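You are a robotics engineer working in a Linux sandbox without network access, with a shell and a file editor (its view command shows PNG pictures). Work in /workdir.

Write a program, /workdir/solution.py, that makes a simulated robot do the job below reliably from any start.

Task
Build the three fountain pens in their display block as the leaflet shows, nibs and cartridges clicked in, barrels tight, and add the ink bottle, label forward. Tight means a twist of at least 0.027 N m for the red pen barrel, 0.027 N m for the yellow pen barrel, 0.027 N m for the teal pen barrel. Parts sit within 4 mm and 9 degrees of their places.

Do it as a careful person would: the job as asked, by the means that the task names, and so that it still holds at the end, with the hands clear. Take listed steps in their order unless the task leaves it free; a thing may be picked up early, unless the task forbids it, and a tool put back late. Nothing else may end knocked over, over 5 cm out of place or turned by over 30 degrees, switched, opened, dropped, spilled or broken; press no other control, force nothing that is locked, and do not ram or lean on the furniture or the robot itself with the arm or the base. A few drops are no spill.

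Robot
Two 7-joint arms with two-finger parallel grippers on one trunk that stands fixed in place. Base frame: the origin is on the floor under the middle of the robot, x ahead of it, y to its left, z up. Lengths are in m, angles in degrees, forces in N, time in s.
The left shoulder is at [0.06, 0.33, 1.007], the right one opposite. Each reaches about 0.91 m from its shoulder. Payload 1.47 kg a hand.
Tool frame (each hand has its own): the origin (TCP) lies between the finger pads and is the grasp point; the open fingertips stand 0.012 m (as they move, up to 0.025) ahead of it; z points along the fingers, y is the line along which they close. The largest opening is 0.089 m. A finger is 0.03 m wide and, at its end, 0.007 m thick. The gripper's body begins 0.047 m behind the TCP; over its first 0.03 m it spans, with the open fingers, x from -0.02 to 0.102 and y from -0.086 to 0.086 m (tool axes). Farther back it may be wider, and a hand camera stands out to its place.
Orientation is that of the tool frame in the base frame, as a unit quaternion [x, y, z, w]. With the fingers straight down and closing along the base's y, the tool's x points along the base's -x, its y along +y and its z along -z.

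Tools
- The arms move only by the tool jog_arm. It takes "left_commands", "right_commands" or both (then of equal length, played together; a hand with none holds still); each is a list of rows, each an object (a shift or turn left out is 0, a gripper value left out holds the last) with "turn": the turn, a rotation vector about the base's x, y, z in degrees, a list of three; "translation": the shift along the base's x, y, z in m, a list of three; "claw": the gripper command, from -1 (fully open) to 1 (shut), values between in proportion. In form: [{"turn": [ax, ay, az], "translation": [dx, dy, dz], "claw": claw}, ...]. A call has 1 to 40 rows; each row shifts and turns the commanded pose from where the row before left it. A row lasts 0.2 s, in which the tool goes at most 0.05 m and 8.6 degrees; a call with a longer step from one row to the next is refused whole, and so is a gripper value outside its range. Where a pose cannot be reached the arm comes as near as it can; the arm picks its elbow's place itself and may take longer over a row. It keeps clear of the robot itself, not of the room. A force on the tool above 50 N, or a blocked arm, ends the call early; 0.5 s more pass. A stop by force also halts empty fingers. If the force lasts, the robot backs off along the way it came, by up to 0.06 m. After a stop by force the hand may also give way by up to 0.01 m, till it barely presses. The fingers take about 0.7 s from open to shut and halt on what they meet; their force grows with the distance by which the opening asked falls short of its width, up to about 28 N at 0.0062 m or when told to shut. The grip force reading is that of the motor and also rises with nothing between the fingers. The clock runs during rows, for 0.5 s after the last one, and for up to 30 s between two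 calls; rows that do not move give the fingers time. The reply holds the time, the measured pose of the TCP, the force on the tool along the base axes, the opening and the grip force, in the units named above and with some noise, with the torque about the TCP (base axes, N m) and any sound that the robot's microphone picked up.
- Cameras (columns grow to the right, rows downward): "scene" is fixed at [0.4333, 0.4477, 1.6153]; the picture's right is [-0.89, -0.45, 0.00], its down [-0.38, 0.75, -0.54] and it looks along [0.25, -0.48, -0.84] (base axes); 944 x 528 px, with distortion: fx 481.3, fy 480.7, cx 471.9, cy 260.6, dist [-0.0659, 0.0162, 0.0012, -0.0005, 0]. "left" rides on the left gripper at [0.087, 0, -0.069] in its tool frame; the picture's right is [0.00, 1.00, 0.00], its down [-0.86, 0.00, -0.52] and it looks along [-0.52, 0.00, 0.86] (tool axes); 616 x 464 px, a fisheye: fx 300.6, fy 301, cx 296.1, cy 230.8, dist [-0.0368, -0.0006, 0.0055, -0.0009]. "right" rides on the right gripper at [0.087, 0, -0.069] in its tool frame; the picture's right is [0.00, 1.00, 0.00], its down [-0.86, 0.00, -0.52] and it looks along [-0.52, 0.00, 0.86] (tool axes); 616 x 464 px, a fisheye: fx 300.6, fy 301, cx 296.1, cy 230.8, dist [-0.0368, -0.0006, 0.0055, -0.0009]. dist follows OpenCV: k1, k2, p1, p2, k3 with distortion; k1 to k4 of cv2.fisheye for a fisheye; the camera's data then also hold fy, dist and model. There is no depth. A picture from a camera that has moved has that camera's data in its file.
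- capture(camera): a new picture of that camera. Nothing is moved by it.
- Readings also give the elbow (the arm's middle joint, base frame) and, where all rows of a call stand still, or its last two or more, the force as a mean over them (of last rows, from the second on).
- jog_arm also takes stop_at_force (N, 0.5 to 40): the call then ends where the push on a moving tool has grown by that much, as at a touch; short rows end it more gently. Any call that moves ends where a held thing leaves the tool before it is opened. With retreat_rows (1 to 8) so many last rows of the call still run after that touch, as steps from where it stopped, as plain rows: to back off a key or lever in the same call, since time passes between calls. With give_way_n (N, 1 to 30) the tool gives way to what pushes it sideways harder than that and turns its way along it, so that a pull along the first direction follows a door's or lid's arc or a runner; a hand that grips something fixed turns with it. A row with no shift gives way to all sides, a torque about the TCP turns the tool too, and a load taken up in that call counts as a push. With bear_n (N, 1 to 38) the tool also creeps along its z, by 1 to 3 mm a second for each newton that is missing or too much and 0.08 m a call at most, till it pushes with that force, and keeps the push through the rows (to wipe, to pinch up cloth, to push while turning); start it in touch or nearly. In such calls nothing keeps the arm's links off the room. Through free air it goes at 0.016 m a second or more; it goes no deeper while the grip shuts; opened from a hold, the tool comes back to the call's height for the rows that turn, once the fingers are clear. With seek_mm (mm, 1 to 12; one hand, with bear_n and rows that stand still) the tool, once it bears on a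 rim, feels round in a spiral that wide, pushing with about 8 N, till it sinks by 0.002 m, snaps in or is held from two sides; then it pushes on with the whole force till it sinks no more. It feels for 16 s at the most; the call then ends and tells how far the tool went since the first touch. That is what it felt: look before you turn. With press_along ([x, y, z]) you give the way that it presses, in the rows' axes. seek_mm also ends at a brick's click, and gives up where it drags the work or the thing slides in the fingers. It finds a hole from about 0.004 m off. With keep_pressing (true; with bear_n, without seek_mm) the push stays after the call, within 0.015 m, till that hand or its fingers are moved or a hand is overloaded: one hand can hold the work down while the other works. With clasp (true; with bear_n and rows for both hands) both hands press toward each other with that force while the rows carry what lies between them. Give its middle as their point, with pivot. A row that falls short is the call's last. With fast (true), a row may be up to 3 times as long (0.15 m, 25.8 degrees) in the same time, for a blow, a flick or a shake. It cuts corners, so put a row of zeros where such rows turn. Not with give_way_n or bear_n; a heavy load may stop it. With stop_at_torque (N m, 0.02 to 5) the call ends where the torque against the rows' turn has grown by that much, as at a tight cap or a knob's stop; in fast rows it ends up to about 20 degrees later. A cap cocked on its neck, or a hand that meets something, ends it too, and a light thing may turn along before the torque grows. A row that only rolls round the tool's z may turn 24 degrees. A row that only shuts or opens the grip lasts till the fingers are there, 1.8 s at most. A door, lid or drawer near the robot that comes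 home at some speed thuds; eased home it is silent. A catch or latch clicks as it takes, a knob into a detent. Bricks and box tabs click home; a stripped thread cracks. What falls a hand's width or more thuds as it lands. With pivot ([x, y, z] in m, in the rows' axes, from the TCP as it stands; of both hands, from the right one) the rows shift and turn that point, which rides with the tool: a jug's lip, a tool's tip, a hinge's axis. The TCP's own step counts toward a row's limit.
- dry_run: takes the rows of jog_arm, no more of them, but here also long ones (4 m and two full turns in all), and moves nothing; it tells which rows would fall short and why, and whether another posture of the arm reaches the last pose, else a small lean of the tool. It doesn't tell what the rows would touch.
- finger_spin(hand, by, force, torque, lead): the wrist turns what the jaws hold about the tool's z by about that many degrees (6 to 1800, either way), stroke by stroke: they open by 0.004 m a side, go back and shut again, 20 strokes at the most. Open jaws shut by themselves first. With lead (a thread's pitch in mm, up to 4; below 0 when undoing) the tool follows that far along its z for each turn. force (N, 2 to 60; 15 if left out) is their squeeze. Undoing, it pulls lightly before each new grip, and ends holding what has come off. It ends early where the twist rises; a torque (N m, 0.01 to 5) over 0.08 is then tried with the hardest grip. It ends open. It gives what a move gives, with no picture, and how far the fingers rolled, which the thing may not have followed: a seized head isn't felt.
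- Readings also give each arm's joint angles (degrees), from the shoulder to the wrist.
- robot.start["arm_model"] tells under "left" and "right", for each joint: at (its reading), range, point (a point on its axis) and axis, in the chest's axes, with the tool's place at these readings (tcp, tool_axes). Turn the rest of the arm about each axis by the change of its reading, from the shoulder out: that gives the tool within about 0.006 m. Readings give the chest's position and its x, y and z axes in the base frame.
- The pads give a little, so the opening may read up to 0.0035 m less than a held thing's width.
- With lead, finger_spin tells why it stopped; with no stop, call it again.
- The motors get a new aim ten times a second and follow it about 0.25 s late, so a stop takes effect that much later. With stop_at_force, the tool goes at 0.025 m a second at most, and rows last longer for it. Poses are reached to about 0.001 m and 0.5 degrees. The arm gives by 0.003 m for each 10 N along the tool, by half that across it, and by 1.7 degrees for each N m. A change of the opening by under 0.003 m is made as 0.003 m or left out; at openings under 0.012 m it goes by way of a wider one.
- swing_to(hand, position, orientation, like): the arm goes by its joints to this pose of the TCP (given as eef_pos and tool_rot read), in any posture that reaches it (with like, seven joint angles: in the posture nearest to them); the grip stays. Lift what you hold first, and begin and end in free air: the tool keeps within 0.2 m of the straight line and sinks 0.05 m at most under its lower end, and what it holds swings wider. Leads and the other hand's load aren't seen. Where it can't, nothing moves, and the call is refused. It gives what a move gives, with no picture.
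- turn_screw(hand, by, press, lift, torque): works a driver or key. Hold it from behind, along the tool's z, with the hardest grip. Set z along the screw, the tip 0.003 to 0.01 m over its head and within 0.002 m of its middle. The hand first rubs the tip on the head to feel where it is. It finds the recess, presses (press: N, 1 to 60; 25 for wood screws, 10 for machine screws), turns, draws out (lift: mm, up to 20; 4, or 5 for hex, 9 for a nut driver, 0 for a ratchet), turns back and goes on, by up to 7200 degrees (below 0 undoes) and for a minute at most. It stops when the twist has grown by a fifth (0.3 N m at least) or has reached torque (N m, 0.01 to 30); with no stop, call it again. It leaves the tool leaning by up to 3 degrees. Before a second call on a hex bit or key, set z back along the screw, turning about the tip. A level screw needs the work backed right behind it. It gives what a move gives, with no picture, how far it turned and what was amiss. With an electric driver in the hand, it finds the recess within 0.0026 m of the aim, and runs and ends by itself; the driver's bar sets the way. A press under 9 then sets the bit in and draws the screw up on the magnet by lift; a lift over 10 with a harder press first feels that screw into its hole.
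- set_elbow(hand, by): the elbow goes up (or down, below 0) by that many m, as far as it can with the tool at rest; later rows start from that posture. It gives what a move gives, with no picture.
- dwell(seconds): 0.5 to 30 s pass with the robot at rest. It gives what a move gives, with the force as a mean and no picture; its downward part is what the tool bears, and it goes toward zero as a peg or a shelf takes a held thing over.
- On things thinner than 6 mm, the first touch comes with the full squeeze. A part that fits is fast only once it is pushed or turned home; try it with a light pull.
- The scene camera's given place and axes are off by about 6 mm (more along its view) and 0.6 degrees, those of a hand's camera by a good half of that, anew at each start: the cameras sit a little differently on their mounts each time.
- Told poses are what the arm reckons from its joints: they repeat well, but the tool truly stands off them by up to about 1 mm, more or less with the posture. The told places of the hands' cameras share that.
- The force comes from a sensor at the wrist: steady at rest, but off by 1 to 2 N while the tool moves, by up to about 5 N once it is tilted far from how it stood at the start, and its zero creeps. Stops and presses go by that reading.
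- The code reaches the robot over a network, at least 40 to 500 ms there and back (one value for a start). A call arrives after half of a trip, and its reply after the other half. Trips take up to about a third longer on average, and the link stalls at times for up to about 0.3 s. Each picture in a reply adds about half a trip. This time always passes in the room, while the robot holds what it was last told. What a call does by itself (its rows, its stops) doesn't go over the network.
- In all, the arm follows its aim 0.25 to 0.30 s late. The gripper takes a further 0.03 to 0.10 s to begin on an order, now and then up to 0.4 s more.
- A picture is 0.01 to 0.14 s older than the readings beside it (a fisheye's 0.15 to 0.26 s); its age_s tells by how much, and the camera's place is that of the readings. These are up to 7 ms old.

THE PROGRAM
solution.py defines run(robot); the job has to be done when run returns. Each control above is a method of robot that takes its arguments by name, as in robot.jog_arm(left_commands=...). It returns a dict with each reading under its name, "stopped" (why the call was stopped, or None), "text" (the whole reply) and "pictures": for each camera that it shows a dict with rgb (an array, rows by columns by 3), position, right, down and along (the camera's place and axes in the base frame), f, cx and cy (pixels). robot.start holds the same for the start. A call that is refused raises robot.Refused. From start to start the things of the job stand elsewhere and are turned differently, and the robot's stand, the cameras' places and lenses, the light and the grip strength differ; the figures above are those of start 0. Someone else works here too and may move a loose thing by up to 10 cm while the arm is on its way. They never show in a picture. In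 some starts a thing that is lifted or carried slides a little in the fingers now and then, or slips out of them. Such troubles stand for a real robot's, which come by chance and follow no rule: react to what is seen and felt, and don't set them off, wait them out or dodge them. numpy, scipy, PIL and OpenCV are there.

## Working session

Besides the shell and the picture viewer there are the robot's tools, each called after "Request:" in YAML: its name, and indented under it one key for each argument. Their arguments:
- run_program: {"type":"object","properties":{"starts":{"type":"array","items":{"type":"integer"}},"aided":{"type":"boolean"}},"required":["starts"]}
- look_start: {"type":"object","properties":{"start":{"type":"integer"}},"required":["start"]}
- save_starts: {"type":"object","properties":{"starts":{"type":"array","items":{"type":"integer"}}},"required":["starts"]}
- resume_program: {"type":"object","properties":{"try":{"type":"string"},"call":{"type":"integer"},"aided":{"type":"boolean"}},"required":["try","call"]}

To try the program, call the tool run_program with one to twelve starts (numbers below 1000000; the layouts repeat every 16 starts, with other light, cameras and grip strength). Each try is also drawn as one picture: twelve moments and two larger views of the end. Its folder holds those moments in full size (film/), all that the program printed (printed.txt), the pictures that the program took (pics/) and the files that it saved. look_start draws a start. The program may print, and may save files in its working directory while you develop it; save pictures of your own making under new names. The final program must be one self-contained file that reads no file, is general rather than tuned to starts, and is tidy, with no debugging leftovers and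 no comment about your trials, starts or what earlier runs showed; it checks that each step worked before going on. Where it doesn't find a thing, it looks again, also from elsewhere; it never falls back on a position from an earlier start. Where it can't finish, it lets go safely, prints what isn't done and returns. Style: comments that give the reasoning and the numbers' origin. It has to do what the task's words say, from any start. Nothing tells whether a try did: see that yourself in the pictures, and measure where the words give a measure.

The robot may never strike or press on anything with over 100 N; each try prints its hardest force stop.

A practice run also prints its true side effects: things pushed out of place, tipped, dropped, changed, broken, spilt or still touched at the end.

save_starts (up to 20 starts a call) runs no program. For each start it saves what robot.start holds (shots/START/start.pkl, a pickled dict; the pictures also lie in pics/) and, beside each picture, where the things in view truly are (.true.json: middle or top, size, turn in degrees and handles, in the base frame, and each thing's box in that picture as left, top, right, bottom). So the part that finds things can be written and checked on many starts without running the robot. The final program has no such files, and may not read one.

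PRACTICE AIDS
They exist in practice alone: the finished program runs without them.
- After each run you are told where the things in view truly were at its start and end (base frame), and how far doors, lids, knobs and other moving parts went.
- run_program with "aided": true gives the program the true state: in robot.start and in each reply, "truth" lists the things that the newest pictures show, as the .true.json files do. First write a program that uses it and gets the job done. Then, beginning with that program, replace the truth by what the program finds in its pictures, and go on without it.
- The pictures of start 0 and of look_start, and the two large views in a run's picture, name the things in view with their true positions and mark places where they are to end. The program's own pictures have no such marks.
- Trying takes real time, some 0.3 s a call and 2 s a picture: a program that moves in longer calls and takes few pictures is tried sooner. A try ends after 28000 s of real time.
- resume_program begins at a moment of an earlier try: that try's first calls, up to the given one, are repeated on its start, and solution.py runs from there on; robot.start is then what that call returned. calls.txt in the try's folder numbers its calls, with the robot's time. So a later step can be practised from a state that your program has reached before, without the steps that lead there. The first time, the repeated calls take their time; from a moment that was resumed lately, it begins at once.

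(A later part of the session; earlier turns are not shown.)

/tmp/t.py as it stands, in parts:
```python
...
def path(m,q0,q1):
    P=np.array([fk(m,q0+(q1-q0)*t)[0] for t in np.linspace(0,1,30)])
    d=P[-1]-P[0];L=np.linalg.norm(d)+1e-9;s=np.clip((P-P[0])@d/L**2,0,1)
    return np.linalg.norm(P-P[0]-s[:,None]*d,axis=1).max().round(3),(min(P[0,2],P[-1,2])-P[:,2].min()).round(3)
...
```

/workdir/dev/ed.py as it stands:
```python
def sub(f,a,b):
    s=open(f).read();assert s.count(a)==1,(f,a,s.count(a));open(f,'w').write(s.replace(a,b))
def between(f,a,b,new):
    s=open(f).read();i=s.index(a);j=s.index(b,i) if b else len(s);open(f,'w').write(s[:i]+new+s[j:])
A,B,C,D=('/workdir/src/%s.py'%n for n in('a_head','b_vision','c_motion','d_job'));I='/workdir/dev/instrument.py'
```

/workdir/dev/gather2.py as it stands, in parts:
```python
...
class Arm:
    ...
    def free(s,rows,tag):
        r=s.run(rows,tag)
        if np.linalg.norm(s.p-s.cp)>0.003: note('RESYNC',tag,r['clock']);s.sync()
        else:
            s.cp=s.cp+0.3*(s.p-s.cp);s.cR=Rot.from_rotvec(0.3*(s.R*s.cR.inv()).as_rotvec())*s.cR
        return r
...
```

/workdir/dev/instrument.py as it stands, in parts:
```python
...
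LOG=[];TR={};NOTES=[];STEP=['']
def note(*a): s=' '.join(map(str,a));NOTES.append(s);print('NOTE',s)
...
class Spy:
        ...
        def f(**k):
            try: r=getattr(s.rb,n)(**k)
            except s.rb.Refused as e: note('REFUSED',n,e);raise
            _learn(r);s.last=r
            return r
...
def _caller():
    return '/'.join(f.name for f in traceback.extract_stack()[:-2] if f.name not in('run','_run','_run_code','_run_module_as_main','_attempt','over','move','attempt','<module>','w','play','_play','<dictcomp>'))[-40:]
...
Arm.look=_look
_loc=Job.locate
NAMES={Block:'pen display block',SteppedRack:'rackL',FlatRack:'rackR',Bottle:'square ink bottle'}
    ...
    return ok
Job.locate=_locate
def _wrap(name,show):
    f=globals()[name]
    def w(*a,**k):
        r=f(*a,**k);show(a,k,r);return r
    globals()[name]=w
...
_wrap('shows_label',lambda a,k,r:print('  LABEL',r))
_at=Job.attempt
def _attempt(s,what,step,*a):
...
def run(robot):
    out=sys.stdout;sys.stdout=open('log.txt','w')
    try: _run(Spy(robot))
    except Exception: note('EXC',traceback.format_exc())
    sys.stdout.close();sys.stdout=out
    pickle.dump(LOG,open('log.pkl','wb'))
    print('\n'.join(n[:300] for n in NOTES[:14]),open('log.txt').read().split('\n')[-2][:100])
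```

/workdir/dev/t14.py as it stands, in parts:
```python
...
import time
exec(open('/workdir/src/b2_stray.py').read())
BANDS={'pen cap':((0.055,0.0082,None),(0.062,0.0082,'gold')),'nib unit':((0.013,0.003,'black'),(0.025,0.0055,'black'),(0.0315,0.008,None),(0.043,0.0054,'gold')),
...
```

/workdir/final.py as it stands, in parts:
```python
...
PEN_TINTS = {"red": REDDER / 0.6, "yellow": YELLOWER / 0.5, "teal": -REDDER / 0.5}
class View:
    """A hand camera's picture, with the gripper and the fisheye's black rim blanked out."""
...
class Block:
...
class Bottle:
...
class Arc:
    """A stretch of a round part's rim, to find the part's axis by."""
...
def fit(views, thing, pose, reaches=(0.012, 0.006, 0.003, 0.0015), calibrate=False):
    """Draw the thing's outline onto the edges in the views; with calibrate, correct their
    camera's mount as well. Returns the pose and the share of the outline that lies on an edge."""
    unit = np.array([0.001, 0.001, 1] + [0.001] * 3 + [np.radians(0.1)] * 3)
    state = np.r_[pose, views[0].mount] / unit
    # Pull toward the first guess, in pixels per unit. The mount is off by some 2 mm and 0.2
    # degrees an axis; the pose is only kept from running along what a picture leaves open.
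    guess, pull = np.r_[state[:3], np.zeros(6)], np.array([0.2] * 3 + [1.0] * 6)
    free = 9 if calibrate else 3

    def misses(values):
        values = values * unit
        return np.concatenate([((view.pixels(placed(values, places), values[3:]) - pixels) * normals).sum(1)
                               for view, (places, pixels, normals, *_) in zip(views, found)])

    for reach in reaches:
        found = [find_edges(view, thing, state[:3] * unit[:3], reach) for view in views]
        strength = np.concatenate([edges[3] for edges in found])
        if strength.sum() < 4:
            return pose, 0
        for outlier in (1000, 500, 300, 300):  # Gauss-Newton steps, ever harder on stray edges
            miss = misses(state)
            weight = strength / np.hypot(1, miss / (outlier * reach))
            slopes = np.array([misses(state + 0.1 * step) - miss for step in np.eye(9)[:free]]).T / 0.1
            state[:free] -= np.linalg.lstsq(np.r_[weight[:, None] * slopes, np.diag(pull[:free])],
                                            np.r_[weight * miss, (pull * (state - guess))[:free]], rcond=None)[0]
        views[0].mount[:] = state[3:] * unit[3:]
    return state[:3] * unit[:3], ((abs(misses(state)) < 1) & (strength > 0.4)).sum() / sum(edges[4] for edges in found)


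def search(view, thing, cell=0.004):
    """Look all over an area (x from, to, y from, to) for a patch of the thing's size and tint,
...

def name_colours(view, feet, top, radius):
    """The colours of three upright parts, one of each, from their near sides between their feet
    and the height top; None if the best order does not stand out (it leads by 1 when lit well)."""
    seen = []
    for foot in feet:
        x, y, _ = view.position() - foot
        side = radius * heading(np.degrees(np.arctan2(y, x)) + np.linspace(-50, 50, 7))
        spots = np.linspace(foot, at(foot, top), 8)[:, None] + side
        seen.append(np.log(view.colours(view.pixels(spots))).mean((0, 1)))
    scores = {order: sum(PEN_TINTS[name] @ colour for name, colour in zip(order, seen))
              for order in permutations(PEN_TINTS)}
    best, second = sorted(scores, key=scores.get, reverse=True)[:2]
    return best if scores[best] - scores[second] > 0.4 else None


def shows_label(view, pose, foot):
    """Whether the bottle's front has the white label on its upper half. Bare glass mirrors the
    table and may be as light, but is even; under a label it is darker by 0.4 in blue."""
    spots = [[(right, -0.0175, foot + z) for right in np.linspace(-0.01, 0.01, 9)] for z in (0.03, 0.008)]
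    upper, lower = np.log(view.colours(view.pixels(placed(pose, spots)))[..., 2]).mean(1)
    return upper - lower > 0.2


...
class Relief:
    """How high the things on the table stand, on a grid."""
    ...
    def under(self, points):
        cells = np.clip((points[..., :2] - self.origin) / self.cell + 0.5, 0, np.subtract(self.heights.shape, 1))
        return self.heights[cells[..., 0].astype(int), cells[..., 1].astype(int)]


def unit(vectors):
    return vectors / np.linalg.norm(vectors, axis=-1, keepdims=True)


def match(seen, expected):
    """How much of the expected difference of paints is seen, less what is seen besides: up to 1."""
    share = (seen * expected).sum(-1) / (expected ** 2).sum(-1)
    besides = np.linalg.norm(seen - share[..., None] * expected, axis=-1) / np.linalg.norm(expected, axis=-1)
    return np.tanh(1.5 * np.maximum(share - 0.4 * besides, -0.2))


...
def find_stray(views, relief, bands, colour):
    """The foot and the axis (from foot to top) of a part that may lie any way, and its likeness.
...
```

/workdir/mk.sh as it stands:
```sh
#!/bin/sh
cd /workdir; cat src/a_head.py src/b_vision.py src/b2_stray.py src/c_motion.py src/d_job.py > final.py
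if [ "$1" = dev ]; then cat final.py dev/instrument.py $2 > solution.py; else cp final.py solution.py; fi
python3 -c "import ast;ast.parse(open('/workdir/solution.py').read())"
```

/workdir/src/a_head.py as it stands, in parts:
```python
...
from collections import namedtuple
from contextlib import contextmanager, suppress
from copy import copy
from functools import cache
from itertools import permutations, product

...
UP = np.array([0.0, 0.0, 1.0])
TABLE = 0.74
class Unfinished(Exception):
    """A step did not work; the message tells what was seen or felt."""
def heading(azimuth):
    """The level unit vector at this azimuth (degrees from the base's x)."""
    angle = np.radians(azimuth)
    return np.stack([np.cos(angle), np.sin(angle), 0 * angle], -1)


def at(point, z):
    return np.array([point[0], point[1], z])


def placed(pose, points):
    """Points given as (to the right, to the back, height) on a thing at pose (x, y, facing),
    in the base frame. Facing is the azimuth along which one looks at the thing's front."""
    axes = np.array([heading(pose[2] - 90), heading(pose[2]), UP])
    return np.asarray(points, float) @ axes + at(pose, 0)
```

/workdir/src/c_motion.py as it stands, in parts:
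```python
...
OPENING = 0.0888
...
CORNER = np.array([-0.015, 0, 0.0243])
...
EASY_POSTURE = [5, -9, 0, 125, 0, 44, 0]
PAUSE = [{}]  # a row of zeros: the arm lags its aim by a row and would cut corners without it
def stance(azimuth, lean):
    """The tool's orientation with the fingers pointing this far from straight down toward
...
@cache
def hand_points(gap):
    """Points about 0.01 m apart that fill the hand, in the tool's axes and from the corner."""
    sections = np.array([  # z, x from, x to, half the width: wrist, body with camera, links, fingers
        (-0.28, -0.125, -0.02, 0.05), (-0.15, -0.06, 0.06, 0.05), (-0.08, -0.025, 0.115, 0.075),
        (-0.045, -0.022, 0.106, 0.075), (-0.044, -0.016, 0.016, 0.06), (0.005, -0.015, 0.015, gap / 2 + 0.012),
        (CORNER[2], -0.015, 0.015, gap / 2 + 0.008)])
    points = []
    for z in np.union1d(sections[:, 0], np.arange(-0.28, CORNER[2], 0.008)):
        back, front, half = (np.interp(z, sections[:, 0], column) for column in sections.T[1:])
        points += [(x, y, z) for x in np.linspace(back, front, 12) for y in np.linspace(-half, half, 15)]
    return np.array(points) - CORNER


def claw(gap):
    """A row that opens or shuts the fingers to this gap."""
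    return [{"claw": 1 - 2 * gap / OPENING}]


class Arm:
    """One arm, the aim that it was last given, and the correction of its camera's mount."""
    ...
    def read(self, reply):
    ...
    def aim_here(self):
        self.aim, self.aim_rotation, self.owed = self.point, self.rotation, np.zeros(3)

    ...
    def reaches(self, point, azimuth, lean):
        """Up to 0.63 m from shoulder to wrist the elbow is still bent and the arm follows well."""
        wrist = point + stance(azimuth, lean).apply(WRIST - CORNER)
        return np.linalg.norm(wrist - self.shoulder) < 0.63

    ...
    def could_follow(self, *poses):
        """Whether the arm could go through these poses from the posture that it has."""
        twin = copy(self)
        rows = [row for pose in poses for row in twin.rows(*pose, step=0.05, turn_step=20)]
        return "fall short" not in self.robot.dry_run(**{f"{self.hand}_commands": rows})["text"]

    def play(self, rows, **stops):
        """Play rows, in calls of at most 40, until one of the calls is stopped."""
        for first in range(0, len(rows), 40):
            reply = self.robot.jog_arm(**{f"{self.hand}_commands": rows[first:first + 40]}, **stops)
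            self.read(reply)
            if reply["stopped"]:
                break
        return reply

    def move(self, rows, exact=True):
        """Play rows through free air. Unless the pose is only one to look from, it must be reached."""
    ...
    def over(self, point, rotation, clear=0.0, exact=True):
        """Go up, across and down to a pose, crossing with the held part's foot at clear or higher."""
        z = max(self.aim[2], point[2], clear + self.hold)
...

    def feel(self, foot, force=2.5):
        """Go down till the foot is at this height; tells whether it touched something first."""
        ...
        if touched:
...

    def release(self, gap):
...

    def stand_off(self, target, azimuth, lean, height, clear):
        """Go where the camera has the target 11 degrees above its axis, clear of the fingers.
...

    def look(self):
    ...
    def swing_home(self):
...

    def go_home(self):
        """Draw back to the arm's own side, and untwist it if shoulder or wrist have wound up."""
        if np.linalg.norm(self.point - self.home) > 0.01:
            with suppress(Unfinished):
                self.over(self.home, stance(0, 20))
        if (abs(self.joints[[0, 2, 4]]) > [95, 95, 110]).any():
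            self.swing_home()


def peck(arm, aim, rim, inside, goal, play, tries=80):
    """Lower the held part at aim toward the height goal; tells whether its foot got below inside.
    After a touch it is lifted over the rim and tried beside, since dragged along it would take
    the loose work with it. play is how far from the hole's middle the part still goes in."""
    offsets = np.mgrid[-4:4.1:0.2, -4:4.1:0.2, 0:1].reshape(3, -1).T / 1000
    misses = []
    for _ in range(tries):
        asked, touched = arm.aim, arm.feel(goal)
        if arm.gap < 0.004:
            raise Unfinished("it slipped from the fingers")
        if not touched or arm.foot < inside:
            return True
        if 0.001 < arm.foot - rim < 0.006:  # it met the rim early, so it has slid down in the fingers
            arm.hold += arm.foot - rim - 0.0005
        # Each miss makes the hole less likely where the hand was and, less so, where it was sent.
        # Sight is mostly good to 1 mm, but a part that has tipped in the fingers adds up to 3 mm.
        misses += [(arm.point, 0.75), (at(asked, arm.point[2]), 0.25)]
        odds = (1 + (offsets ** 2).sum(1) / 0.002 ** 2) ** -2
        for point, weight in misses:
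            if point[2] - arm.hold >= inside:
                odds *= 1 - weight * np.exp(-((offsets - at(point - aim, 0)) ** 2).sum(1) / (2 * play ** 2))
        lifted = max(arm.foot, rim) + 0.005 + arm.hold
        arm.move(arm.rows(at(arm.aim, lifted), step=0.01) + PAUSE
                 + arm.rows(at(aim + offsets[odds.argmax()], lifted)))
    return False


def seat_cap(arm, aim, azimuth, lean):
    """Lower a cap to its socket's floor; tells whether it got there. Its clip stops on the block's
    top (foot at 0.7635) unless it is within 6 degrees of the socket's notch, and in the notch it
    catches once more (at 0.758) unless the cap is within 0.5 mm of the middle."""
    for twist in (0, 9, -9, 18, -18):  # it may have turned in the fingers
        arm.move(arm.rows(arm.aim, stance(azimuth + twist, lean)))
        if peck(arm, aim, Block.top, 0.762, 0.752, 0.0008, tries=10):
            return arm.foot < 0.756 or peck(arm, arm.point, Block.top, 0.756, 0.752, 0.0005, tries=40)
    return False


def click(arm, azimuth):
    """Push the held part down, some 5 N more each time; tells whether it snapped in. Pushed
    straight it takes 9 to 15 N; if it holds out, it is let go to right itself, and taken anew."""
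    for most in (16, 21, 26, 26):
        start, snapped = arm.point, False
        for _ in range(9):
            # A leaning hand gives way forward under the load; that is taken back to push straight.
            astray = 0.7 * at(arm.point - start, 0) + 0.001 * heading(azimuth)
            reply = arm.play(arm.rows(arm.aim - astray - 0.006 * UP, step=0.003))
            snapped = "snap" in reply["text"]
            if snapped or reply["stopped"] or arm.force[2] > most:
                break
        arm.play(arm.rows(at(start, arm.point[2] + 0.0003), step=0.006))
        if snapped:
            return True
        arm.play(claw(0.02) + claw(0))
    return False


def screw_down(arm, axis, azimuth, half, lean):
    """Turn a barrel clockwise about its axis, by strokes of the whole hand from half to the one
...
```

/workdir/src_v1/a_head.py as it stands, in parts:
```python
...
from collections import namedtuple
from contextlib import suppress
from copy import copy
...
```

```bash
cd /workdir; cp src_v1/a_head.py src_v1/c_motion.py src/; python3 - <<'E'
import sys;sys.path.insert(0,'/workdir/dev')
from ed import *
sub(A,"from itertools import permutations","from functools import cache\nfrom itertools import permutations, product")
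sub(A,"from contextlib import suppress","from contextlib import contextmanager, suppress")
s=open(A).read().rstrip()+'''


def unit(vectors):
    return vectors / np.linalg.norm(vectors, axis=-1, keepdims=True)


''';open(A,'w').write(s)
s=open(B).read().lstrip('\n');open(B,'w').write(s)
S='/workdir/src/b2_stray.py'
between(S,"def unit(","def match(","")
sub(B,"unit = np.array([0.001, 0.001, 1]","scale = np.array([0.001, 0.001, 1]")
s=open(B).read().replace("/ unit\n","/ scale\n").replace("* unit\n","* scale\n").replace("unit[","scale[");open(B,'w').write(s)
sub(B,"def name_colours(view, feet, top, radius):","def name_colours(view, feet, bottom, top, radius):")
sub(B,'''from their near sides between their feet
    and the height top;''','''from their near sides between the heights
    bottom and top;''')
sub(B,"np.linspace(foot, at(foot, top), 8)","np.linspace(at(foot, bottom), at(foot, top), 8)")
sub(C,'''def claw(gap):''','''@cache
def hand_points(gap):
    """Points about 0.01 m apart that fill the hand, in the tool's axes and from the corner."""
    sections = np.array([  # z, x from, x to, half the width: wrist, body with camera, links, fingers
        (-0.28, -0.125, -0.02, 0.05), (-0.15, -0.06, 0.06, 0.05), (-0.08, -0.025, 0.115, 0.075),
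        (-0.045, -0.022, 0.106, 0.075), (-0.044, -0.016, 0.016, 0.06), (0.005, -0.015, 0.015, gap / 2 + 0.012),
        (CORNER[2], -0.015, 0.015, gap / 2 + 0.008)])
    points = []
    for z in np.union1d(sections[:, 0], np.arange(-0.28, CORNER[2], 0.008)):
        back, front, half = (np.interp(z, sections[:, 0], column) for column in sections.T[1:])
        points += [(x, y, z) for x in np.linspace(back, front, 12) for y in np.linspace(-half, half, 15)]
    return np.array(points) - CORNER


def claw(gap):''')
sub(C,'''    def play(self, rows, **stops):''','''    def fits(self, relief, point, azimuth, lean, gap):
        """Whether the hand gets from its home to this pose and, but for its very tips, meets nothing."""
        if not self.reaches(point, azimuth, lean):
            return False
        hand = point + stance(azimuth, lean).apply(hand_points(round(gap, 3)))
        return ((hand[:, 2] > relief.under(hand) - 0.003).all()
                and self.could_follow((at(point, self.home[2]), stance(azimuth, lean)), (point, None)))

    def play(self, rows, **stops):''')
between(C,"    def go_home(self):","def peck(",'''    def go_home(self):
        """Draw back to the arm's own side. The joints drift into twisted postures from move to
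        move and would end at their limits, so here they are brought back."""
        if np.linalg.norm(self.point - self.home) > 0.01:
            with suppress(Unfinished):
                self.over(self.home, stance(0, 20))
        if abs(self.joints - EASY_POSTURE).max() > 25:
            self.swing_home()

    @contextmanager
    def carrying(self):
        """Where the carrying fails with the thing still in hand, set it down where it was taken."""
        point, rotation = self.aim, self.aim_rotation
        try:
            yield
        except Unfinished:
            if self.hold and self.gap > 0.004:
                self.aim_here()
                self.go_home()
                self.over(point + 0.03 * UP, rotation)
                self.feel(point[2] - self.hold)
            raise


''')
between(C,"def seat_cap(","def click(","")
sub(C,"def click(arm, azimuth):","def click(arm):")
sub(C,'''    for most in (16, 21, 26, 26):
''','''    forward = unit(at(arm.rotation.apply(UP), 0))
    for most in (16, 21, 26, 26):
''')
sub(C,"0.001 * heading(azimuth)\n","0.001 * forward\n")
E
cat > src/d_job.py <<'E'
# ---------------------------------------------------------------- the job

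Part = namedtuple("Part", [
    "name", "rack",
    "row", "deck", "foot",  # how far back in the rack it stands, the rack's height there, its foot's
    "length",
    "bands",  # from its foot up: to what length it has what radius and paint (None: the pen's colour)
    "coloured",  # from what height to what height in the rack, and at what radius, it shows that colour
    "pinch", "width",  # how far from its foot it is taken, and its width there
    "end",  # how far from its foot it is taken when it lies, to be stood up
    "fitting",  # in the pen, its foot's heights on the rim, just inside and on the seat; the play there
    "entry", "built",  # the top of what it goes into or over, and its own top once it is home
    "clear"])  # a height above all that stands on the table by then
CAP = Part("cap", SteppedRack, row=0.03, deck=0.76, foot=0.744, length=0.062,
           bands=((0.055, 0.0082, None), (0.062, 0.0082, "gold")),
           coloured=(0.775, 0.8, 0.008), pinch=0.046, width=0.0165, end=0.063,
           fitting=(0.772, 0.769, 0.752, 0.0008), entry=0.772, built=0.812, clear=0.83)
NIB = Part("nib", SteppedRack, row=-0.033, deck=0.79, foot=0.764, length=0.043,
           bands=((0.013, 0.003, "black"), (0.025, 0.0055, "black"), (0.0315, 0.008, None),
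                  (0.043, 0.0054, "gold")),
           coloured=(0.792, 0.796, 0.007), pinch=0.033, width=0.0108, end=0.038,
           fitting=(0.812, 0.796, 0.788, 0.001), entry=0.812, built=0.829, clear=0.845)
CARTRIDGE = Part("cartridge", FlatRack, row=-0.03, deck=0.76, foot=0.745, length=0.048,
                 bands=((0.037, 0.0036, None), (0.042, 0.0036, "white"), (0.048, 0.0036, None)),
                 coloured=(0.765, 0.785, 0.0036), pinch=0.028, width=0.0072, end=0.044,
                 fitting=(0.829, 0.8268, 0.8245, 0.001), entry=0.829, built=0.86, clear=0.875)
BARREL = Part("barrel", FlatRack, row=0.03, deck=0.76, foot=0.745, length=0.08,
              bands=((0.062, 0.008, None), (0.076, 0.0065, None), (0.08, 0.004, "gold")),
              coloured=(0.765, 0.82, 0.008), pinch=0.048, width=0.016, end=0.058,
              fitting=(0.829, 0.826, 0.822, 0.0005), entry=0.86, built=0.898, clear=0.915)
PARTS = (CAP, NIB, CARTRIDGE, BARREL)
CLEAR = BARREL.clear
# Places (x, y toward the arm's own side, lean) from which a hand at its home's height sees,
# between them, all of the table that it can reach.
LOOKOUTS = [(0.555, 0.3, 20), (0.58, 0.12, 25), (0.58, 0.15, 10), (0.6, 0.15, 40), (0.6, 0.42, 25), (0.58, 0, 10)]


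def socket_of(colour):
    return Block.sockets[colour], 0, Block.top


class Workplace:
    """The two arms, and what they know of the things on the table."""

    def __init__(self, robot):
        self.left, self.right = Arm(robot, "left"), Arm(robot, "right")
        self.arm = self.left  # the one at work; the other one waits at home
        self.owners = {SteppedRack: self.left, FlatRack: self.right}
        self.poses = {}  # where each thing was last seen
        self.slots = {}  # (part, colour): its spot on the rack
        self.added = set()  # those of them that are in the block
        self.lost = {}  # those that a failed step has left somewhere, and about where

    def take_arm(self, arm):
        """Each step begins with both arms at home."""
        self.arm.go_home()
        self.arm = arm
        return arm

    def nearer_arm(self, point):
        return self.left if point[1] > 0 else self.right

    def locate(self, view, thing):
        """Update the thing's pose from this view; tells whether it shows there."""
        results = [search(view, thing)]
        if thing in self.poses and thing is not Bottle:  # the block's pocket has the bottle's outline
            results.append(fit([view], thing, self.poses[thing], (0.006, 0.003, 0.0015)))
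        pose, support = max(results, key=lambda result: result[1])
        if support >= thing.least_support:
            if thing is Bottle and thing in self.poses:  # square: keep to the same face
                pose[2] += 90 * round((self.poses[thing][2] - pose[2]) / 90)
            self.poses[thing] = pose
        return support >= thing.least_support

    def find(self, arm, thing):
        self.take_arm(arm)
        for x, y, lean in LOOKOUTS:
            arm.over(np.array([x, y * arm.side, arm.home[2]]), stance(0, lean), exact=False)
            if self.locate(arm.look(), thing):
                return
        raise Unfinished(f"the {thing.name} is not to be seen")

    def sight(self, arm, thing, spot, angle, lean, height, clear):
        """Look at a spot on a thing from close by, at this angle to its facing, until the thing
        is where the look before had it: someone may move it. Returns the last view."""
        for _ in range(6):
            before = placed(self.poses[thing], spot)
            arm.stand_off(before, self.poses[thing][2] + angle, lean, height, clear)
            view = arm.look()
            if not self.locate(view, thing):
                self.find(arm, thing)
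            elif np.linalg.norm(placed(self.poses[thing], spot) - before) < 0.004:
                return view
        raise Unfinished(f"two looks at the {thing.name} do not agree")

    def survey(self, rack):
        """Find a rack and the block, calibrate the arm's camera, and tell the parts' colours."""
        arm = self.owners[rack]
        self.find(arm, rack)
        self.find(arm, Block)
        # The camera sits some millimetres off its told place. Only its true place makes views of
        # the block from different sides, heights and leans agree.
        angle, views = arm.bearing(self.poses[Block]) - self.poses[Block][2], []
        for right, aside, lean, height in ((0, 0, 25, 0.93), (-0.05, -35, 35, 0.86), (0, 0, 45, 0.86),
                                           (0.05, 35, 35, 0.86)):
            spot = placed(self.poses[Block], (right, 0, Block.top))
            arm.stand_off(spot, self.poses[Block][2] + angle + aside, lean, height, 0.86)
            views.append(arm.look())
        self.poses[Block], support = fit(views, Block, self.poses[Block], calibrate=True)
        if support < 0.45:
            arm.mount[:] = 0
            raise Unfinished("the views of the block do not agree")
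        self.read_colours(arm, rack)

    def read_colours(self, arm, rack):
        """Note which colour stands in which slot, looking at the rack's front row and over it."""
        for angle in (0, -20, 20):
            view = self.sight(arm, rack, (0, -0.03, rack.middle), angle, 40, 0.86, 0.86)
            slots = {}
            for part in (part for part in PARTS if part.rack is rack):
                spots = [(right, part.row, part.deck) for right in rack.slots]
                colours = name_colours(view, placed(self.poses[rack], spots), *part.coloured)
                slots.update({(part, colour): spot for colour, spot in zip(colours or (), spots)})
            if len(slots) == 6:
                self.slots.update(slots)
                return
        raise Unfinished("the parts' colours cannot be told apart")

    def stand_in(self, arm, part, thing, hole, angle, lean, ahead=0.0):
        """Stand the held part in a hole of a rack or the block, and let it fall in. ahead is how far
        in front of the corner it hangs."""
        deck = hole[2]
        with suppress(Unfinished):
            self.sight(arm, thing, hole, angle, min(lean, 40), 0.85, part.clear)
        azimuth = self.poses[thing][2] + angle
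        aim = placed(self.poses[thing], hole) - ahead * heading(azimuth)
        arm.over(at(aim, deck + 0.008 + arm.hold), stance(azimuth, lean), part.clear)
        if not peck(arm, aim, deck, deck - 0.006, deck - min(0.015, arm.hold - 0.002), play=0.001, tries=40):
            arm.feel(deck - 0.002)  # then at least let go of it standing
        arm.release(arm.gap + 0.006)


class Grip:
    """A way to pinch a part that has got away, with this foot and axis, from this azimuth and lean."""

    def __init__(self, part, foot, axis, azimuth, lean):
        self.azimuth, self.lean, self.lies = azimuth, lean, abs(axis[2]) < 0.7
        radius = max(radius for _, radius, _ in part.bands)
        # The fingers turn a part that lies askew their way as they close, but need room for it.
        self.skew = abs(axis @ heading(azimuth + 90))
        self.gap = 2 * radius + 0.011 + 0.045 * self.skew
        # Leaning back, the hand reaches down with its pads' other corner, and near the part's top,
        # to leave the foot free. Beside a part that lies, that corner goes down to the ground.
        place = part.end if lean < 0 else part.pinch
        offset = -(radius - 0.001) * self.lies * UP - stance(azimuth, lean).apply([0.03 * (lean < 0), 0, 0])
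        self.point = foot + place * axis + offset
        # The leans at which the part would be upright and level, and where its foot hangs when upright.
        rise = np.degrees(np.arctan2(axis[2], axis @ heading(azimuth)))
        self.upright, self.level = lean + 90 - rise, lean + 90 - (rise + 90) % 180
        self.top_first = abs(rise) < 90
        along, _, across = stance(azimuth, rise).inv().apply(offset)
        self.hold, self.ahead = place + along, -across
        # Under 30 degrees the gripper is on the part's top, over 70 the wrist is on the table.
        self.stands_up = 29 < self.upright < 70 and self.hold > 0.01 and self.skew < 0.25

    def take(self, arm):
        arm.release(self.gap)
        arm.over(self.point + 0.035 * UP, stance(self.azimuth, self.lean))
        if arm.feel(self.point[2] - 0.005 * self.lies):
            if arm.foot > self.point[2] + 0.004:
                raise Unfinished("the fingers met something on the way down")
            # The fingertips come forward as they shut, by 0.013 m from wide open.
            arm.move(arm.rows(arm.aim + (0.001 + 0.013 * (self.gap / OPENING) ** 2) * UP))
        arm.play(claw(0))
        if not 0.004 < arm.gap < 0.022:
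            raise Unfinished("it was not between the fingers")
        arm.hold = max(self.hold, 0.001)


class Recovery:
    """Brings a part that has got away back into its slot. A cap goes straight to its socket instead:
    it has to be turned to the notch, and only the block is heavy enough for that.

    A part that lies can be stood up only from a grip that leans back over its top, and that is in
    reach only near the robot. So it is mostly laid down there first, the right way round."""

    def __init__(self, work, part, colour):
        self.work, self.part, self.colour = work, part, colour
        self.owner, self.slot = work.owners[part.rack], work.slots[part, colour]

    def run(self):
        """Tells whether the part is in its pen; else it is in its slot."""
        work, part = self.work, self.part
        for arm, thing in ((work.left, SteppedRack), (work.right, FlatRack), (work.right, Block), (work.right, Bottle)):
            work.find(arm, thing)
        for _ in range(6):
            foot, axis = self.find()
            top = foot + part.length * axis
            # Not yet fastened, it rests up to 0.005 m too high, and a cap on its clip 0.0135 m.
            if axis[2] > 0.95 and self.is_over(top, Block, socket_of(self.colour)):
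                if top[2] < part.built + (0.017 if part is CAP else 0.009):
                    return True
            if axis[2] > 0.95 and self.is_over(top, part.rack, self.slot) and foot[2] < part.foot + 0.004:
                return False
            work.take_arm(work.arm)
            arm, grip = self.choose_grip(foot, axis)
            grip.take(work.take_arm(arm))
            with arm.carrying():
                arm.move(arm.rows(arm.aim + 0.03 * UP, step=0.012))
                arm.go_home()
                if arm.gap < 0.004:
                    raise Unfinished("it slipped from the fingers")
                if arm is self.owner and grip.stands_up:
                    self.stand_up(arm, grip)
                else:
                    self.lay_down(arm, grip)
            work.lost[part, self.colour] = arm.point
        raise Unfinished("it does not stay where it is put")

    def is_over(self, point, thing, hole):
        return np.linalg.norm((point - placed(self.work.poses[thing], hole))[:2]) < 0.007

    def relief(self):
        """The table with all else that stands on it."""
        poses, posts = self.work.poses, []
        for (part, colour), slot in self.work.slots.items():
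            if (part, colour) in self.work.added:
                posts.append(at(placed(poses[Block], socket_of(colour)), part.built))
            elif (part, colour) != (self.part, self.colour):
                posts.append(at(placed(poses[part.rack], slot), part.foot + part.length))
        return Relief(poses, posts)

    def find(self):
        """The part's foot and axis, from four views that have it in their middle. It is looked for
        where it was lost, then over the rest of the table."""
        work, part = self.work, self.part
        for target in [work.lost[part, self.colour], *product((0.62, 0.8), (0, 0.3, -0.3))]:
            for _ in range(3):
                arm, views = work.take_arm(work.nearer_arm(target)), []
                spot = np.clip(at(target, 0.76), (0.58, -0.42, 0), (0.88, 0.42, 1))  # for the arm's sake
                for aside, lean in ((-45, 45), (0, 45), (45, 45), (0, 20)):
                    arm.stand_off(spot, arm.bearing(spot) + aside, lean, part.clear + 0.01, 0)
                    views.append(arm.look())
                for thing in (Block, SteppedRack if arm is work.left else FlatRack):
                    work.locate(views[1], thing)
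                foot, axis, score = find_stray(views, self.relief(), part.bands, self.colour)
                if score < 0.25:
                    break
                before, target = at(target, 0), at(foot + part.length / 2 * axis, 0)
                if np.linalg.norm(target - before) < 0.06:
                    work.lost[part, self.colour] = target
                    return foot, axis
        raise Unfinished("it is not to be seen")

    def choose_grip(self, foot, axis):
        """The best arm and grip: one that stands the part up, else one that can lay it down elsewhere."""
        relief, ways = self.relief(), []
        for arm, aside, lean in product(self.work.owners.values(), range(-120, 121, 5), range(-25, 61, 5)):
            grip = Grip(self.part, foot, axis, arm.bearing(foot) + aside, lean)
            direct = arm is self.owner and grip.stands_up
            if grip.skew < 0.6 and (grip.lies or lean >= 30) and (direct or -30 <= grip.level <= 60):
                ways.append((1000 * (not direct) + 250 * grip.skew + abs(aside) / 2 + abs(lean - 35), arm, grip))
        for _, arm, grip in sorted(ways, key=lambda way: way[0]):
            if arm.fits(relief, grip.point, grip.azimuth, grip.lean, grip.gap):
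                return arm, grip
        raise Unfinished("there is no room for the fingers where it lies")

    def stand_up(self, arm, grip):
        thing, hole = (Block, socket_of(self.colour)) if self.part is CAP else (self.part.rack, self.slot)
        relief, pose = self.relief(), self.work.poses[thing]
        point = placed(pose, hole) + (grip.hold - 0.008) * UP
        azimuths = arm.bearing(point) + np.array(sorted(range(-60, 61, 15), key=abs))
        azimuth = next((a for a in azimuths if arm.fits(relief, point, a, grip.upright, arm.gap)), azimuths[0])
        self.work.stand_in(arm, self.part, thing, hole, azimuth - pose[2], grip.upright, grip.ahead)

    def lay_down(self, arm, grip):
        """Lay the held part on a free spot, turned so that its own arm can stand it up from there."""
        part, owner, relief = self.part, self.owner, self.relief()
        spots = sorted(product(np.arange(0.57, 0.7, 0.02), np.arange(-0.5, 0.51, 0.025)),
                       key=lambda spot: np.hypot(spot[0] - 0.59, spot[1] - 0.3 * owner.side))
        room = np.mgrid[-0.025:0.026:0.01, -0.06:0.041:0.01, 0:1].reshape(3, -1).T
        for spot, turn in product(spots, (-90, 90, -60, 60, -110, 110, -30, 30)):
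            direction = owner.bearing(spot) + turn  # from its foot to its top
            aside = (direction + 180 * grip.top_first - arm.bearing(spot)) % 360 - 180
            around = placed((*spot, direction), room)
            if abs(aside) > 120 or relief.under(around).max() > TABLE or around[:, 0].min() < 0.53:
                continue
            foot = at(spot, TABLE + part.width / 2) - part.pinch * heading(direction)
            then = Grip(part, foot, heading(direction), direction, -25)
            point = at(spot, TABLE + 0.002 + 0.03 * max(0, -np.sin(np.radians(grip.level))))
            azimuth = arm.bearing(spot) + aside
            # With room to spare, since it may roll a little.
            if (owner.fits(relief, then.point + 0.015 * heading(owner.bearing(spot)), direction, -25, 0.045)
                    and arm.fits(relief, point, azimuth, grip.level, 0.04)):
                arm.over(point + 0.025 * UP, stance(azimuth, grip.level))
                arm.feel(point[2] - 0.005 - arm.hold, force=2)
                arm.release(arm.gap + 0.008)
                return
        raise Unfinished("there is no free spot to lay it down")


class Job(Workplace):
    """The steps of the leaflet."""

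    def attempt(self, what, step, *arguments):
        """Try a step up to four times, each from a new look; tells whether it was done."""
        for _ in range(4):
            try:
                step(*arguments)
                return True
            except (Unfinished, self.arm.robot.Refused) as trouble:
                print(f"{what}: {trouble}")
                self.arm.aim_here()
                self.arm.release(np.clip(self.arm.gap + 0.008, 0.03, OPENING))
                self.arm.go_home()
        return False

    def plan_grip(self, arm, part, slot, socket):
        """The least lean within reach, and the hand's angles to the rack's and the block's facing.
        From 30 degrees on the gripper passes over the part that it holds. Caps and nibs stand in the
        rack turned as they go into the block, so for them both angles are the same."""
        rack, block = self.poses[part.rack], self.poses[Block]
        source = at(placed(rack, slot), part.foot + part.pinch)
        target = at(placed(block, socket), part.entry + part.pinch)
        for lean in range(30, 61):
            for aside in sorted(range(-24, 25, 3), key=abs):
                place = arm.bearing(target) + aside - block[2]
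                pick = place if part.rack is SteppedRack else arm.bearing(source) - rack[2]
                if (arm.reaches(source, rack[2] + pick, lean)
                        and all(arm.reaches(target + dz * UP, block[2] + place, lean) for dz in (0.008, -0.032))):
                    return pick, place, lean
        raise Unfinished("out of reach")

    def add_part(self, part, colour):
        """Bring a part to where it rests in its pen. A nib or cartridge stays in hand, to be clicked."""
        try:
            if (part, colour) not in self.lost or not Recovery(self, part, colour).run():
                self.fetch(part, colour)
        except Unfinished:
            if self.arm.hold or (part, colour) not in self.lost:
                self.lost[part, colour] = self.arm.point
            raise
        self.added.add((part, colour))

    def fetch(self, part, colour):
        arm, slot = self.take_arm(self.owners[part.rack]), self.slots[part, colour]
        pick, place, lean = self.plan_grip(arm, part, slot, socket_of(colour))
        arm.release(0.03)  # narrow enough to pass between neighbours 0.06 m apart
        self.sight(arm, part.rack, slot, pick, lean, 0.85, part.clear)
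        pose = self.poses[part.rack]
        take(arm, at(placed(pose, slot), part.foot), stance(pose[2] + pick, lean), part.pinch, part.length, part.width)
        try:
            arm.move(arm.rows(arm.aim + 0.03 * UP, step=0.012))
            self.insert(arm, part, colour, place, lean)
        except Unfinished:
            if arm.gap > 0.004:  # its slot also stands it upright again
                arm.aim_here()
                self.stand_in(arm, part, part.rack, slot, pick, lean)
            raise
        if part in (CAP, BARREL):
            arm.release(0.023)  # a cap that has caught on its way down falls home when it is let go

    def insert(self, arm, part, colour, angle, lean):
        hover = part.entry + 0.008 + arm.hold
        view = self.sight(arm, Block, socket_of(colour), angle, lean, max(hover, 0.85), part.clear)
        if abs(arm.gap - part.width) > 0.003:
            raise Unfinished("it slipped from the fingers")
        azimuth, aim = self.poses[Block][2] + angle, placed(self.poses[Block], socket_of(colour))
        if part is BARREL:
            aim = aim - self.barrel_offset(arm, view, colour, azimuth)
        arm.over(at(aim, hover), stance(azimuth, lean))
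        if not peck(arm, aim, *part.fitting):
            raise Unfinished("it does not go in")

    @staticmethod
    def barrel_offset(arm, view, colour, azimuth):
        """Where the held barrel's foot is from the corner; it has only 0.5 mm of play on the nib."""
        rim = Arc(arm.foot, 0.008, PEN_TINTS[colour], range(15, 166, 10))
        whole = View(view.lens, arm.gap, arm.mount, masked=False)
        foot, support = fit([whole], rim, at(arm.point, azimuth), (0.004, 0.002, 0.0015))
        # With much lean the barrel's top hides its foot from the camera.
        return at(foot - arm.point, 0) if support > 0.5 else np.zeros(3)

    def face_pen(self, colour, height, clear):
        """Look at a pen's socket with the nearer arm, which can swing the wider strokes about it. Returns
        that arm, the pen's axis at this height, and the strokes' azimuth, half width and lean."""
        axis = at(placed(self.poses[Block], socket_of(colour)), height)
        arm = self.take_arm(self.nearer_arm(axis))
        azimuth = arm.bearing(axis)
        lean, half = next(((lean, half) for lean in (45, 52, 60) for half in range(48, 23, -4)
                           if arm.reaches(axis, azimuth + half, lean)), (60, 20))
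        arm.release(0.028)
        self.sight(arm, Block, socket_of(colour), azimuth - self.poses[Block][2], 35, clear + 0.005, clear)
        return arm, at(placed(self.poses[Block], socket_of(colour)), height), azimuth, half, lean

    def seat(self, part, colour):
        """Feel whether a cap is down. Unless it is turned to within 6 degrees of its socket's notch,
        its clip rests on the block, 0.0135 m higher; then it is turned under a push till it drops in."""
        arm, top, azimuth, half, lean = self.face_pen(colour, part.built, part.clear + 0.01)
        for _ in range(2 + 480 // (2 * half)):
            arm.over(top + 0.022 * UP, stance(azimuth, lean))
            arm.play(claw(0.006))
            if not arm.feel(top[2] - 0.005):
                raise Unfinished("it is not in its socket")
            if arm.foot < top[2] + 0.003:
                return
            arm.move(arm.rows(top + 0.022 * UP) + claw(0.034) + arm.rows(arm.aim, stance(azimuth + half, lean)))
            if arm.feel(top[2], force=4):
                raise Unfinished("the fingers met something on the way down")
            # A light squeeze (11 N) lets the pads slip once the clip is caught.
            arm.play(claw(part.width - 0.0025) + arm.rows(top - 0.003 * UP)
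                     + arm.rows(arm.aim, stance(azimuth - half, lean)) + 2 * PAUSE)
            arm.release(0.028)
        raise Unfinished("its clip does not drop into the notch")

    def click_in(self, part, colour):
        """Click a nib or cartridge home; one that is no longer held rests 0.004 m above that."""
        if not self.arm.hold:
            arm, foot, azimuth, _, lean = self.face_pen(colour, part.built + 0.004 - part.length, part.clear)
            take(arm, foot, stance(azimuth, lean), part.pinch, part.length, part.width)
        if not click(self.arm):
            raise Unfinished("it does not click")
        self.arm.release(0.03)

    def tighten(self, part, colour):
        """Screw a barrel down, held 0.037 m under its top."""
        arm, axis, azimuth, half, lean = self.face_pen(colour, 0.866, part.clear)
        arm.over(at(axis, part.clear), stance(azimuth, lean))
        if arm.feel(axis[2], force=4):
            raise Unfinished("the fingers met something on the way down")
        tight = screw_down(arm, axis, azimuth, half, lean)
        arm.move(arm.rows(at(axis, arm.aim[2]), stance(azimuth, lean)))
        if not tight:
            raise Unfinished("it does not get tight")

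    def face_label(self, arm):
        """Turn the bottle's pose to the labelled face, of those that the hand can reach."""
        bearing, found = arm.bearing(self.poses[Bottle]), self.poses[Bottle][2]
        for facing in sorted(found + np.array([-90, 0, 90]), key=lambda a: abs(a - bearing))[:2]:
            self.poses[Bottle][2] = facing
            view = self.sight(arm, Bottle, (0, 0, Bottle.middle), 0, 35, 0.86, CLEAR)
            if shows_label(view, self.poses[Bottle], TABLE):
                return
        raise Unfinished("its label is on no side that the hand can reach")

    def add_bottle(self):
        arm, lean, pocket = self.take_arm(self.right), 35, (Block.pocket, 0, Block.top)
        arm.release(0.06)
        self.find(arm, Bottle)
        if np.linalg.norm((placed(self.poses[Block], pocket) - self.poses[Bottle])[:2]) < 0.02:
            return  # it has slipped into its pocket; the last look tells whether it stands right
        self.face_label(arm)
        # Pinched 8 mm short of its middle, which keeps the gripper's links short of the teal pen.
        pose, short = self.poses[Bottle], 0.008
        take(arm, placed(pose, (0, -short, TABLE)), stance(pose[2], lean), 0.026, 0.064, 0.0347)
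        with arm.carrying():
            # Glass is carried only just above the block. But so near the body the wrist may have
            # wound up and not get there; at home it unwinds.
            low, block = Block.top + 0.013, self.poses[Block]
            way = [placed(block, (Block.pocket, back, z + arm.hold))
                   for back, z in ((-0.08, low), (0, low), (0, Block.floor))]
            if not arm.could_follow((at(arm.aim, way[0][2]), None), *((point, stance(block[2], lean)) for point in way)):
                arm.go_home()
            self.sight(arm, Block, pocket, 0, lean, low + arm.hold, low)
            if arm.gap < 0.03:
                raise Unfinished("it slipped from the fingers")
            aim = placed(self.poses[Block], (Block.pocket, -short, Block.top + 0.006 + arm.hold))
            arm.over(aim, stance(self.poses[Block][2], lean))
            if not peck(arm, aim, Block.top, 0.758, Block.floor, play=0.0008):
                raise Unfinished("it does not go into its pocket")
        arm.release(0.043)  # no wider: the teal pen stands 0.055 m from the bottle's middle
        arm.move(arm.rows(at(arm.aim, 0.82), step=0.02))

    def inspect(self):
        """A last look: the pens stand in the leaflet's order, and the bottle's label is in front."""
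        view = self.sight(self.right, Block, (0, 0, Block.top), 0, 50, 0.92, CLEAR)
        pose = self.poses[Block]
        feet = placed(pose, [socket_of(colour) for colour in Block.sockets])
        if name_colours(view, feet, 0.83, 0.89, 0.008) != tuple(Block.sockets):
            raise Unfinished("the three barrels do not show in their places")
        if not shows_label(view, at(placed(pose, (Block.pocket, 0, 0)), pose[2]), Block.floor):
            raise Unfinished("the bottle's label does not show in its place")


def run(robot):
    job, undone = Job(robot), []
    for arm in (job.left, job.right):
        arm.swing_home()
    surveyed = {rack: job.attempt(rack.name, job.survey, rack) for rack in (SteppedRack, FlatRack)}
    fasten = {CAP: job.seat, NIB: job.click_in, CARTRIDGE: job.click_in, BARREL: job.tighten}
    pens = list(Block.sockets)  # those that are right so far; nothing is built on a failed step
    for part in PARTS:
        # Each arm begins at the far socket, so that it never works across a part that it has set.
        for colour in list(Block.sockets)[::-1 if part.rack is SteppedRack else 1]:
            what = f"{colour} {part.name}"
            if not (colour in pens and surveyed[part.rack] and job.attempt(what, job.add_part, part, colour)
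                    and job.attempt(what, fasten[part], part, colour)):
                pens = [pen for pen in pens if pen != colour]
                undone.append(what)
    if not (Block in job.poses and job.attempt(Bottle.name, job.add_bottle)):
        undone.append(Bottle.name)
    if not undone and not job.attempt("last look", job.inspect):
        undone.append("the last look did not confirm the work")
    job.arm.go_home()
    print("Not done: " + ", ".join(undone) if undone else "Done.")
E
python3 - <<'E'
import sys;sys.path.insert(0,'/workdir/dev')
from ed import *
sub(C,"def peck(",'''def take(arm, foot, rotation, pinch, length, width):
    """Come down with open fingers around an upright thing, and pinch it so far above its foot."""
    arm.over(foot + (length + 0.006) * UP, rotation)
    if arm.feel(foot[2] + pinch, force=4):
        raise Unfinished("the fingers met something on the way down")
    arm.play(claw(0))
    if abs(arm.gap - width) > 0.003:
        raise Unfinished("it was not between the fingers")
    arm.hold = arm.point[2] - foot[2]


def peck(''')
sub(I,"_loc=Job.locate","_loc=Workplace.locate");sub(I,"Job.locate=_locate","Workplace.locate=_locate")
sub(I,"_at=Job.attempt",'''TN={'cap':'pen cap','nib':'nib unit','cartridge':'ink cartridge','barrel':'pen barrel'}
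FINDS=[];REC=[None]
_rr=Recovery.run
def _rrun(s):
    REC[0]=s;r=_rr(s);note('RECOVERED',s.colour,s.part.name,'in pen' if r else 'in slot');return r
Recovery.run=_rrun
def _shown(a,k,r):
    s=REC[0];f,ax,sc=r;t=TR.get(s.colour+' '+TN[s.part.name]);m=f+ax*s.part.length/2
    LOG[-1]['stray']=dict(part=s.part.name,colour=s.colour,poses={k.__name__:v.copy() for k,v in s.work.poses.items()},added=[(p.name,c) for p,c in s.work.added],slots={(p.name,c):v for (p,c),v in s.work.slots.items()},result=r)
    note('  saw',s.colour[0],s.part.name,'%.2f'%sc,m.round(3),'az %d tilt %d'%(np.degrees(np.arctan2(ax[1],ax[0])),np.degrees(np.arccos(ax[2]))),*(('err',((m-t['centre'])*1000).round(),'T',t['yaw'],t['tilt']) if t else ()))
_wrap('find_stray',_shown)
_cg=Recovery.choose_grip
def _choose(s,f,ax):
    arm,g=_cg(s,f,ax);note('  grip',arm.hand[0],'aside %d lean %d skew %.2f up %d hold %.3f'%(g.azimuth-arm.bearing(f),g.lean,g.skew,g.upright,g.hold),g.stands_up);return arm,g
Recovery.choose_grip=_choose
_at=Job.attempt''')
sub(I,"NOTES[:14]","NOTES[:SHOW]");sub(I,"LOG=[];","SHOW=14;LOG=[];")
E
cat > dev/x2.py <<'E'


# ---- injected drops, to practise the recovery
import zlib
DROP_P=0.4;SHOW=0
RNG=[None];PLAN={}
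_p2=Arm.play
def _play2(s,rows,**k):
    c=_caller();st=STEP[0]
    if s.hold and s.gap>0.004 and st.endswith('add_part') and 'fetch' in ''.join(f.name for f in traceback.extract_stack()):
        if st not in PLAN: PLAN[st]=RNG[0].choice(['lift','carry','hover','peck'],p=[.1,.5,.25,.15]) if RNG[0].random()<DROP_P else None
        kind='carry' if c.endswith('stand_off') else 'hover' if c.endswith('insert') else 'peck' if c.endswith(('peck','feel')) else 'lift' if c.endswith('fetch') else ''
        if kind==PLAN[st]:
            PLAN[st]=None;n=RNG[0].integers(1 if kind=='lift' else 0,len(rows)) if not c.endswith('feel') else 0
            if c.endswith('feel'): rows=[{}]
            rows=[dict(r) for r in rows[:n+2]];rows[n].update(claw(max(0.013,s.gap+0.005))[0])
            _p2(s,rows);r=_p2(s,claw(0));s.aim_here();r['stopped']='the held thing left the tool'
            note('DROP',st[:-9],kind,s.point.round(3));return r
    return _p2(s,rows,**k)
Arm.play=_play2
_run0=_run
def _run(robot):
    RNG[0]=np.random.default_rng(zlib.crc32(robot.start['pictures']['left']['rgb'].tobytes()))
    _run0(robot)
E
./mk.sh dev dev/x2.py; python3 -c "
exec(open('final.py').read())
g=Grip(CAP,np.array([.6,0,.748]),heading(0),0,-25);print(vars(g))
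g=Grip(CARTRIDGE,np.array([.6,0,.74]),UP,10,35);print(vars(g))
g=Grip(NIB,np.array([.6,0,.742]),heading(180),10,35);print(vars(g))"
```

```text
{'azimuth': 0, 'lean': -25, 'lies': np.True_, 'skew': np.float64(6.123233995736766e-17), 'gap': np.float64(0.027400000000000004), 'point': array([0.63581077, 0.        , 0.75347855]), 'upright': np.float64(65.0), 'level': np.float64(-25.0), 'top_first': np.True_, 'hold': np.float64(0.0358107663889005), 'ahead': np.float64(0.005478547852220982), 'stands_up': np.True_}
{'azimuth': 10, 'lean': 35, 'lies': np.False_, 'skew': np.float64(0.0), 'gap': np.float64(0.0182), 'point': array([0.6  , 0.   , 0.768]), 'upright': np.float64(35.0), 'level': np.float64(125.0), 'top_first': np.False_, 'hold': np.float64(0.028), 'ahead': np.float64(-0.0), 'stands_up': np.True_}
{'azimuth': 10, 'lean': 35, 'lies': np.True_, 'skew': np.float64(0.17364817766693041), 'gap': np.float64(0.03481416799501187), 'point': array([5.67000000e-01, 4.04133444e-18, 7.35000000e-01]), 'upright': np.float64(-55.0), 'level': np.float64(35.0), 'top_first': np.False_, 'hold': np.float64(0.033), 'ahead': np.float64(0.006999999999999998), 'stands_up': np.False_}
```

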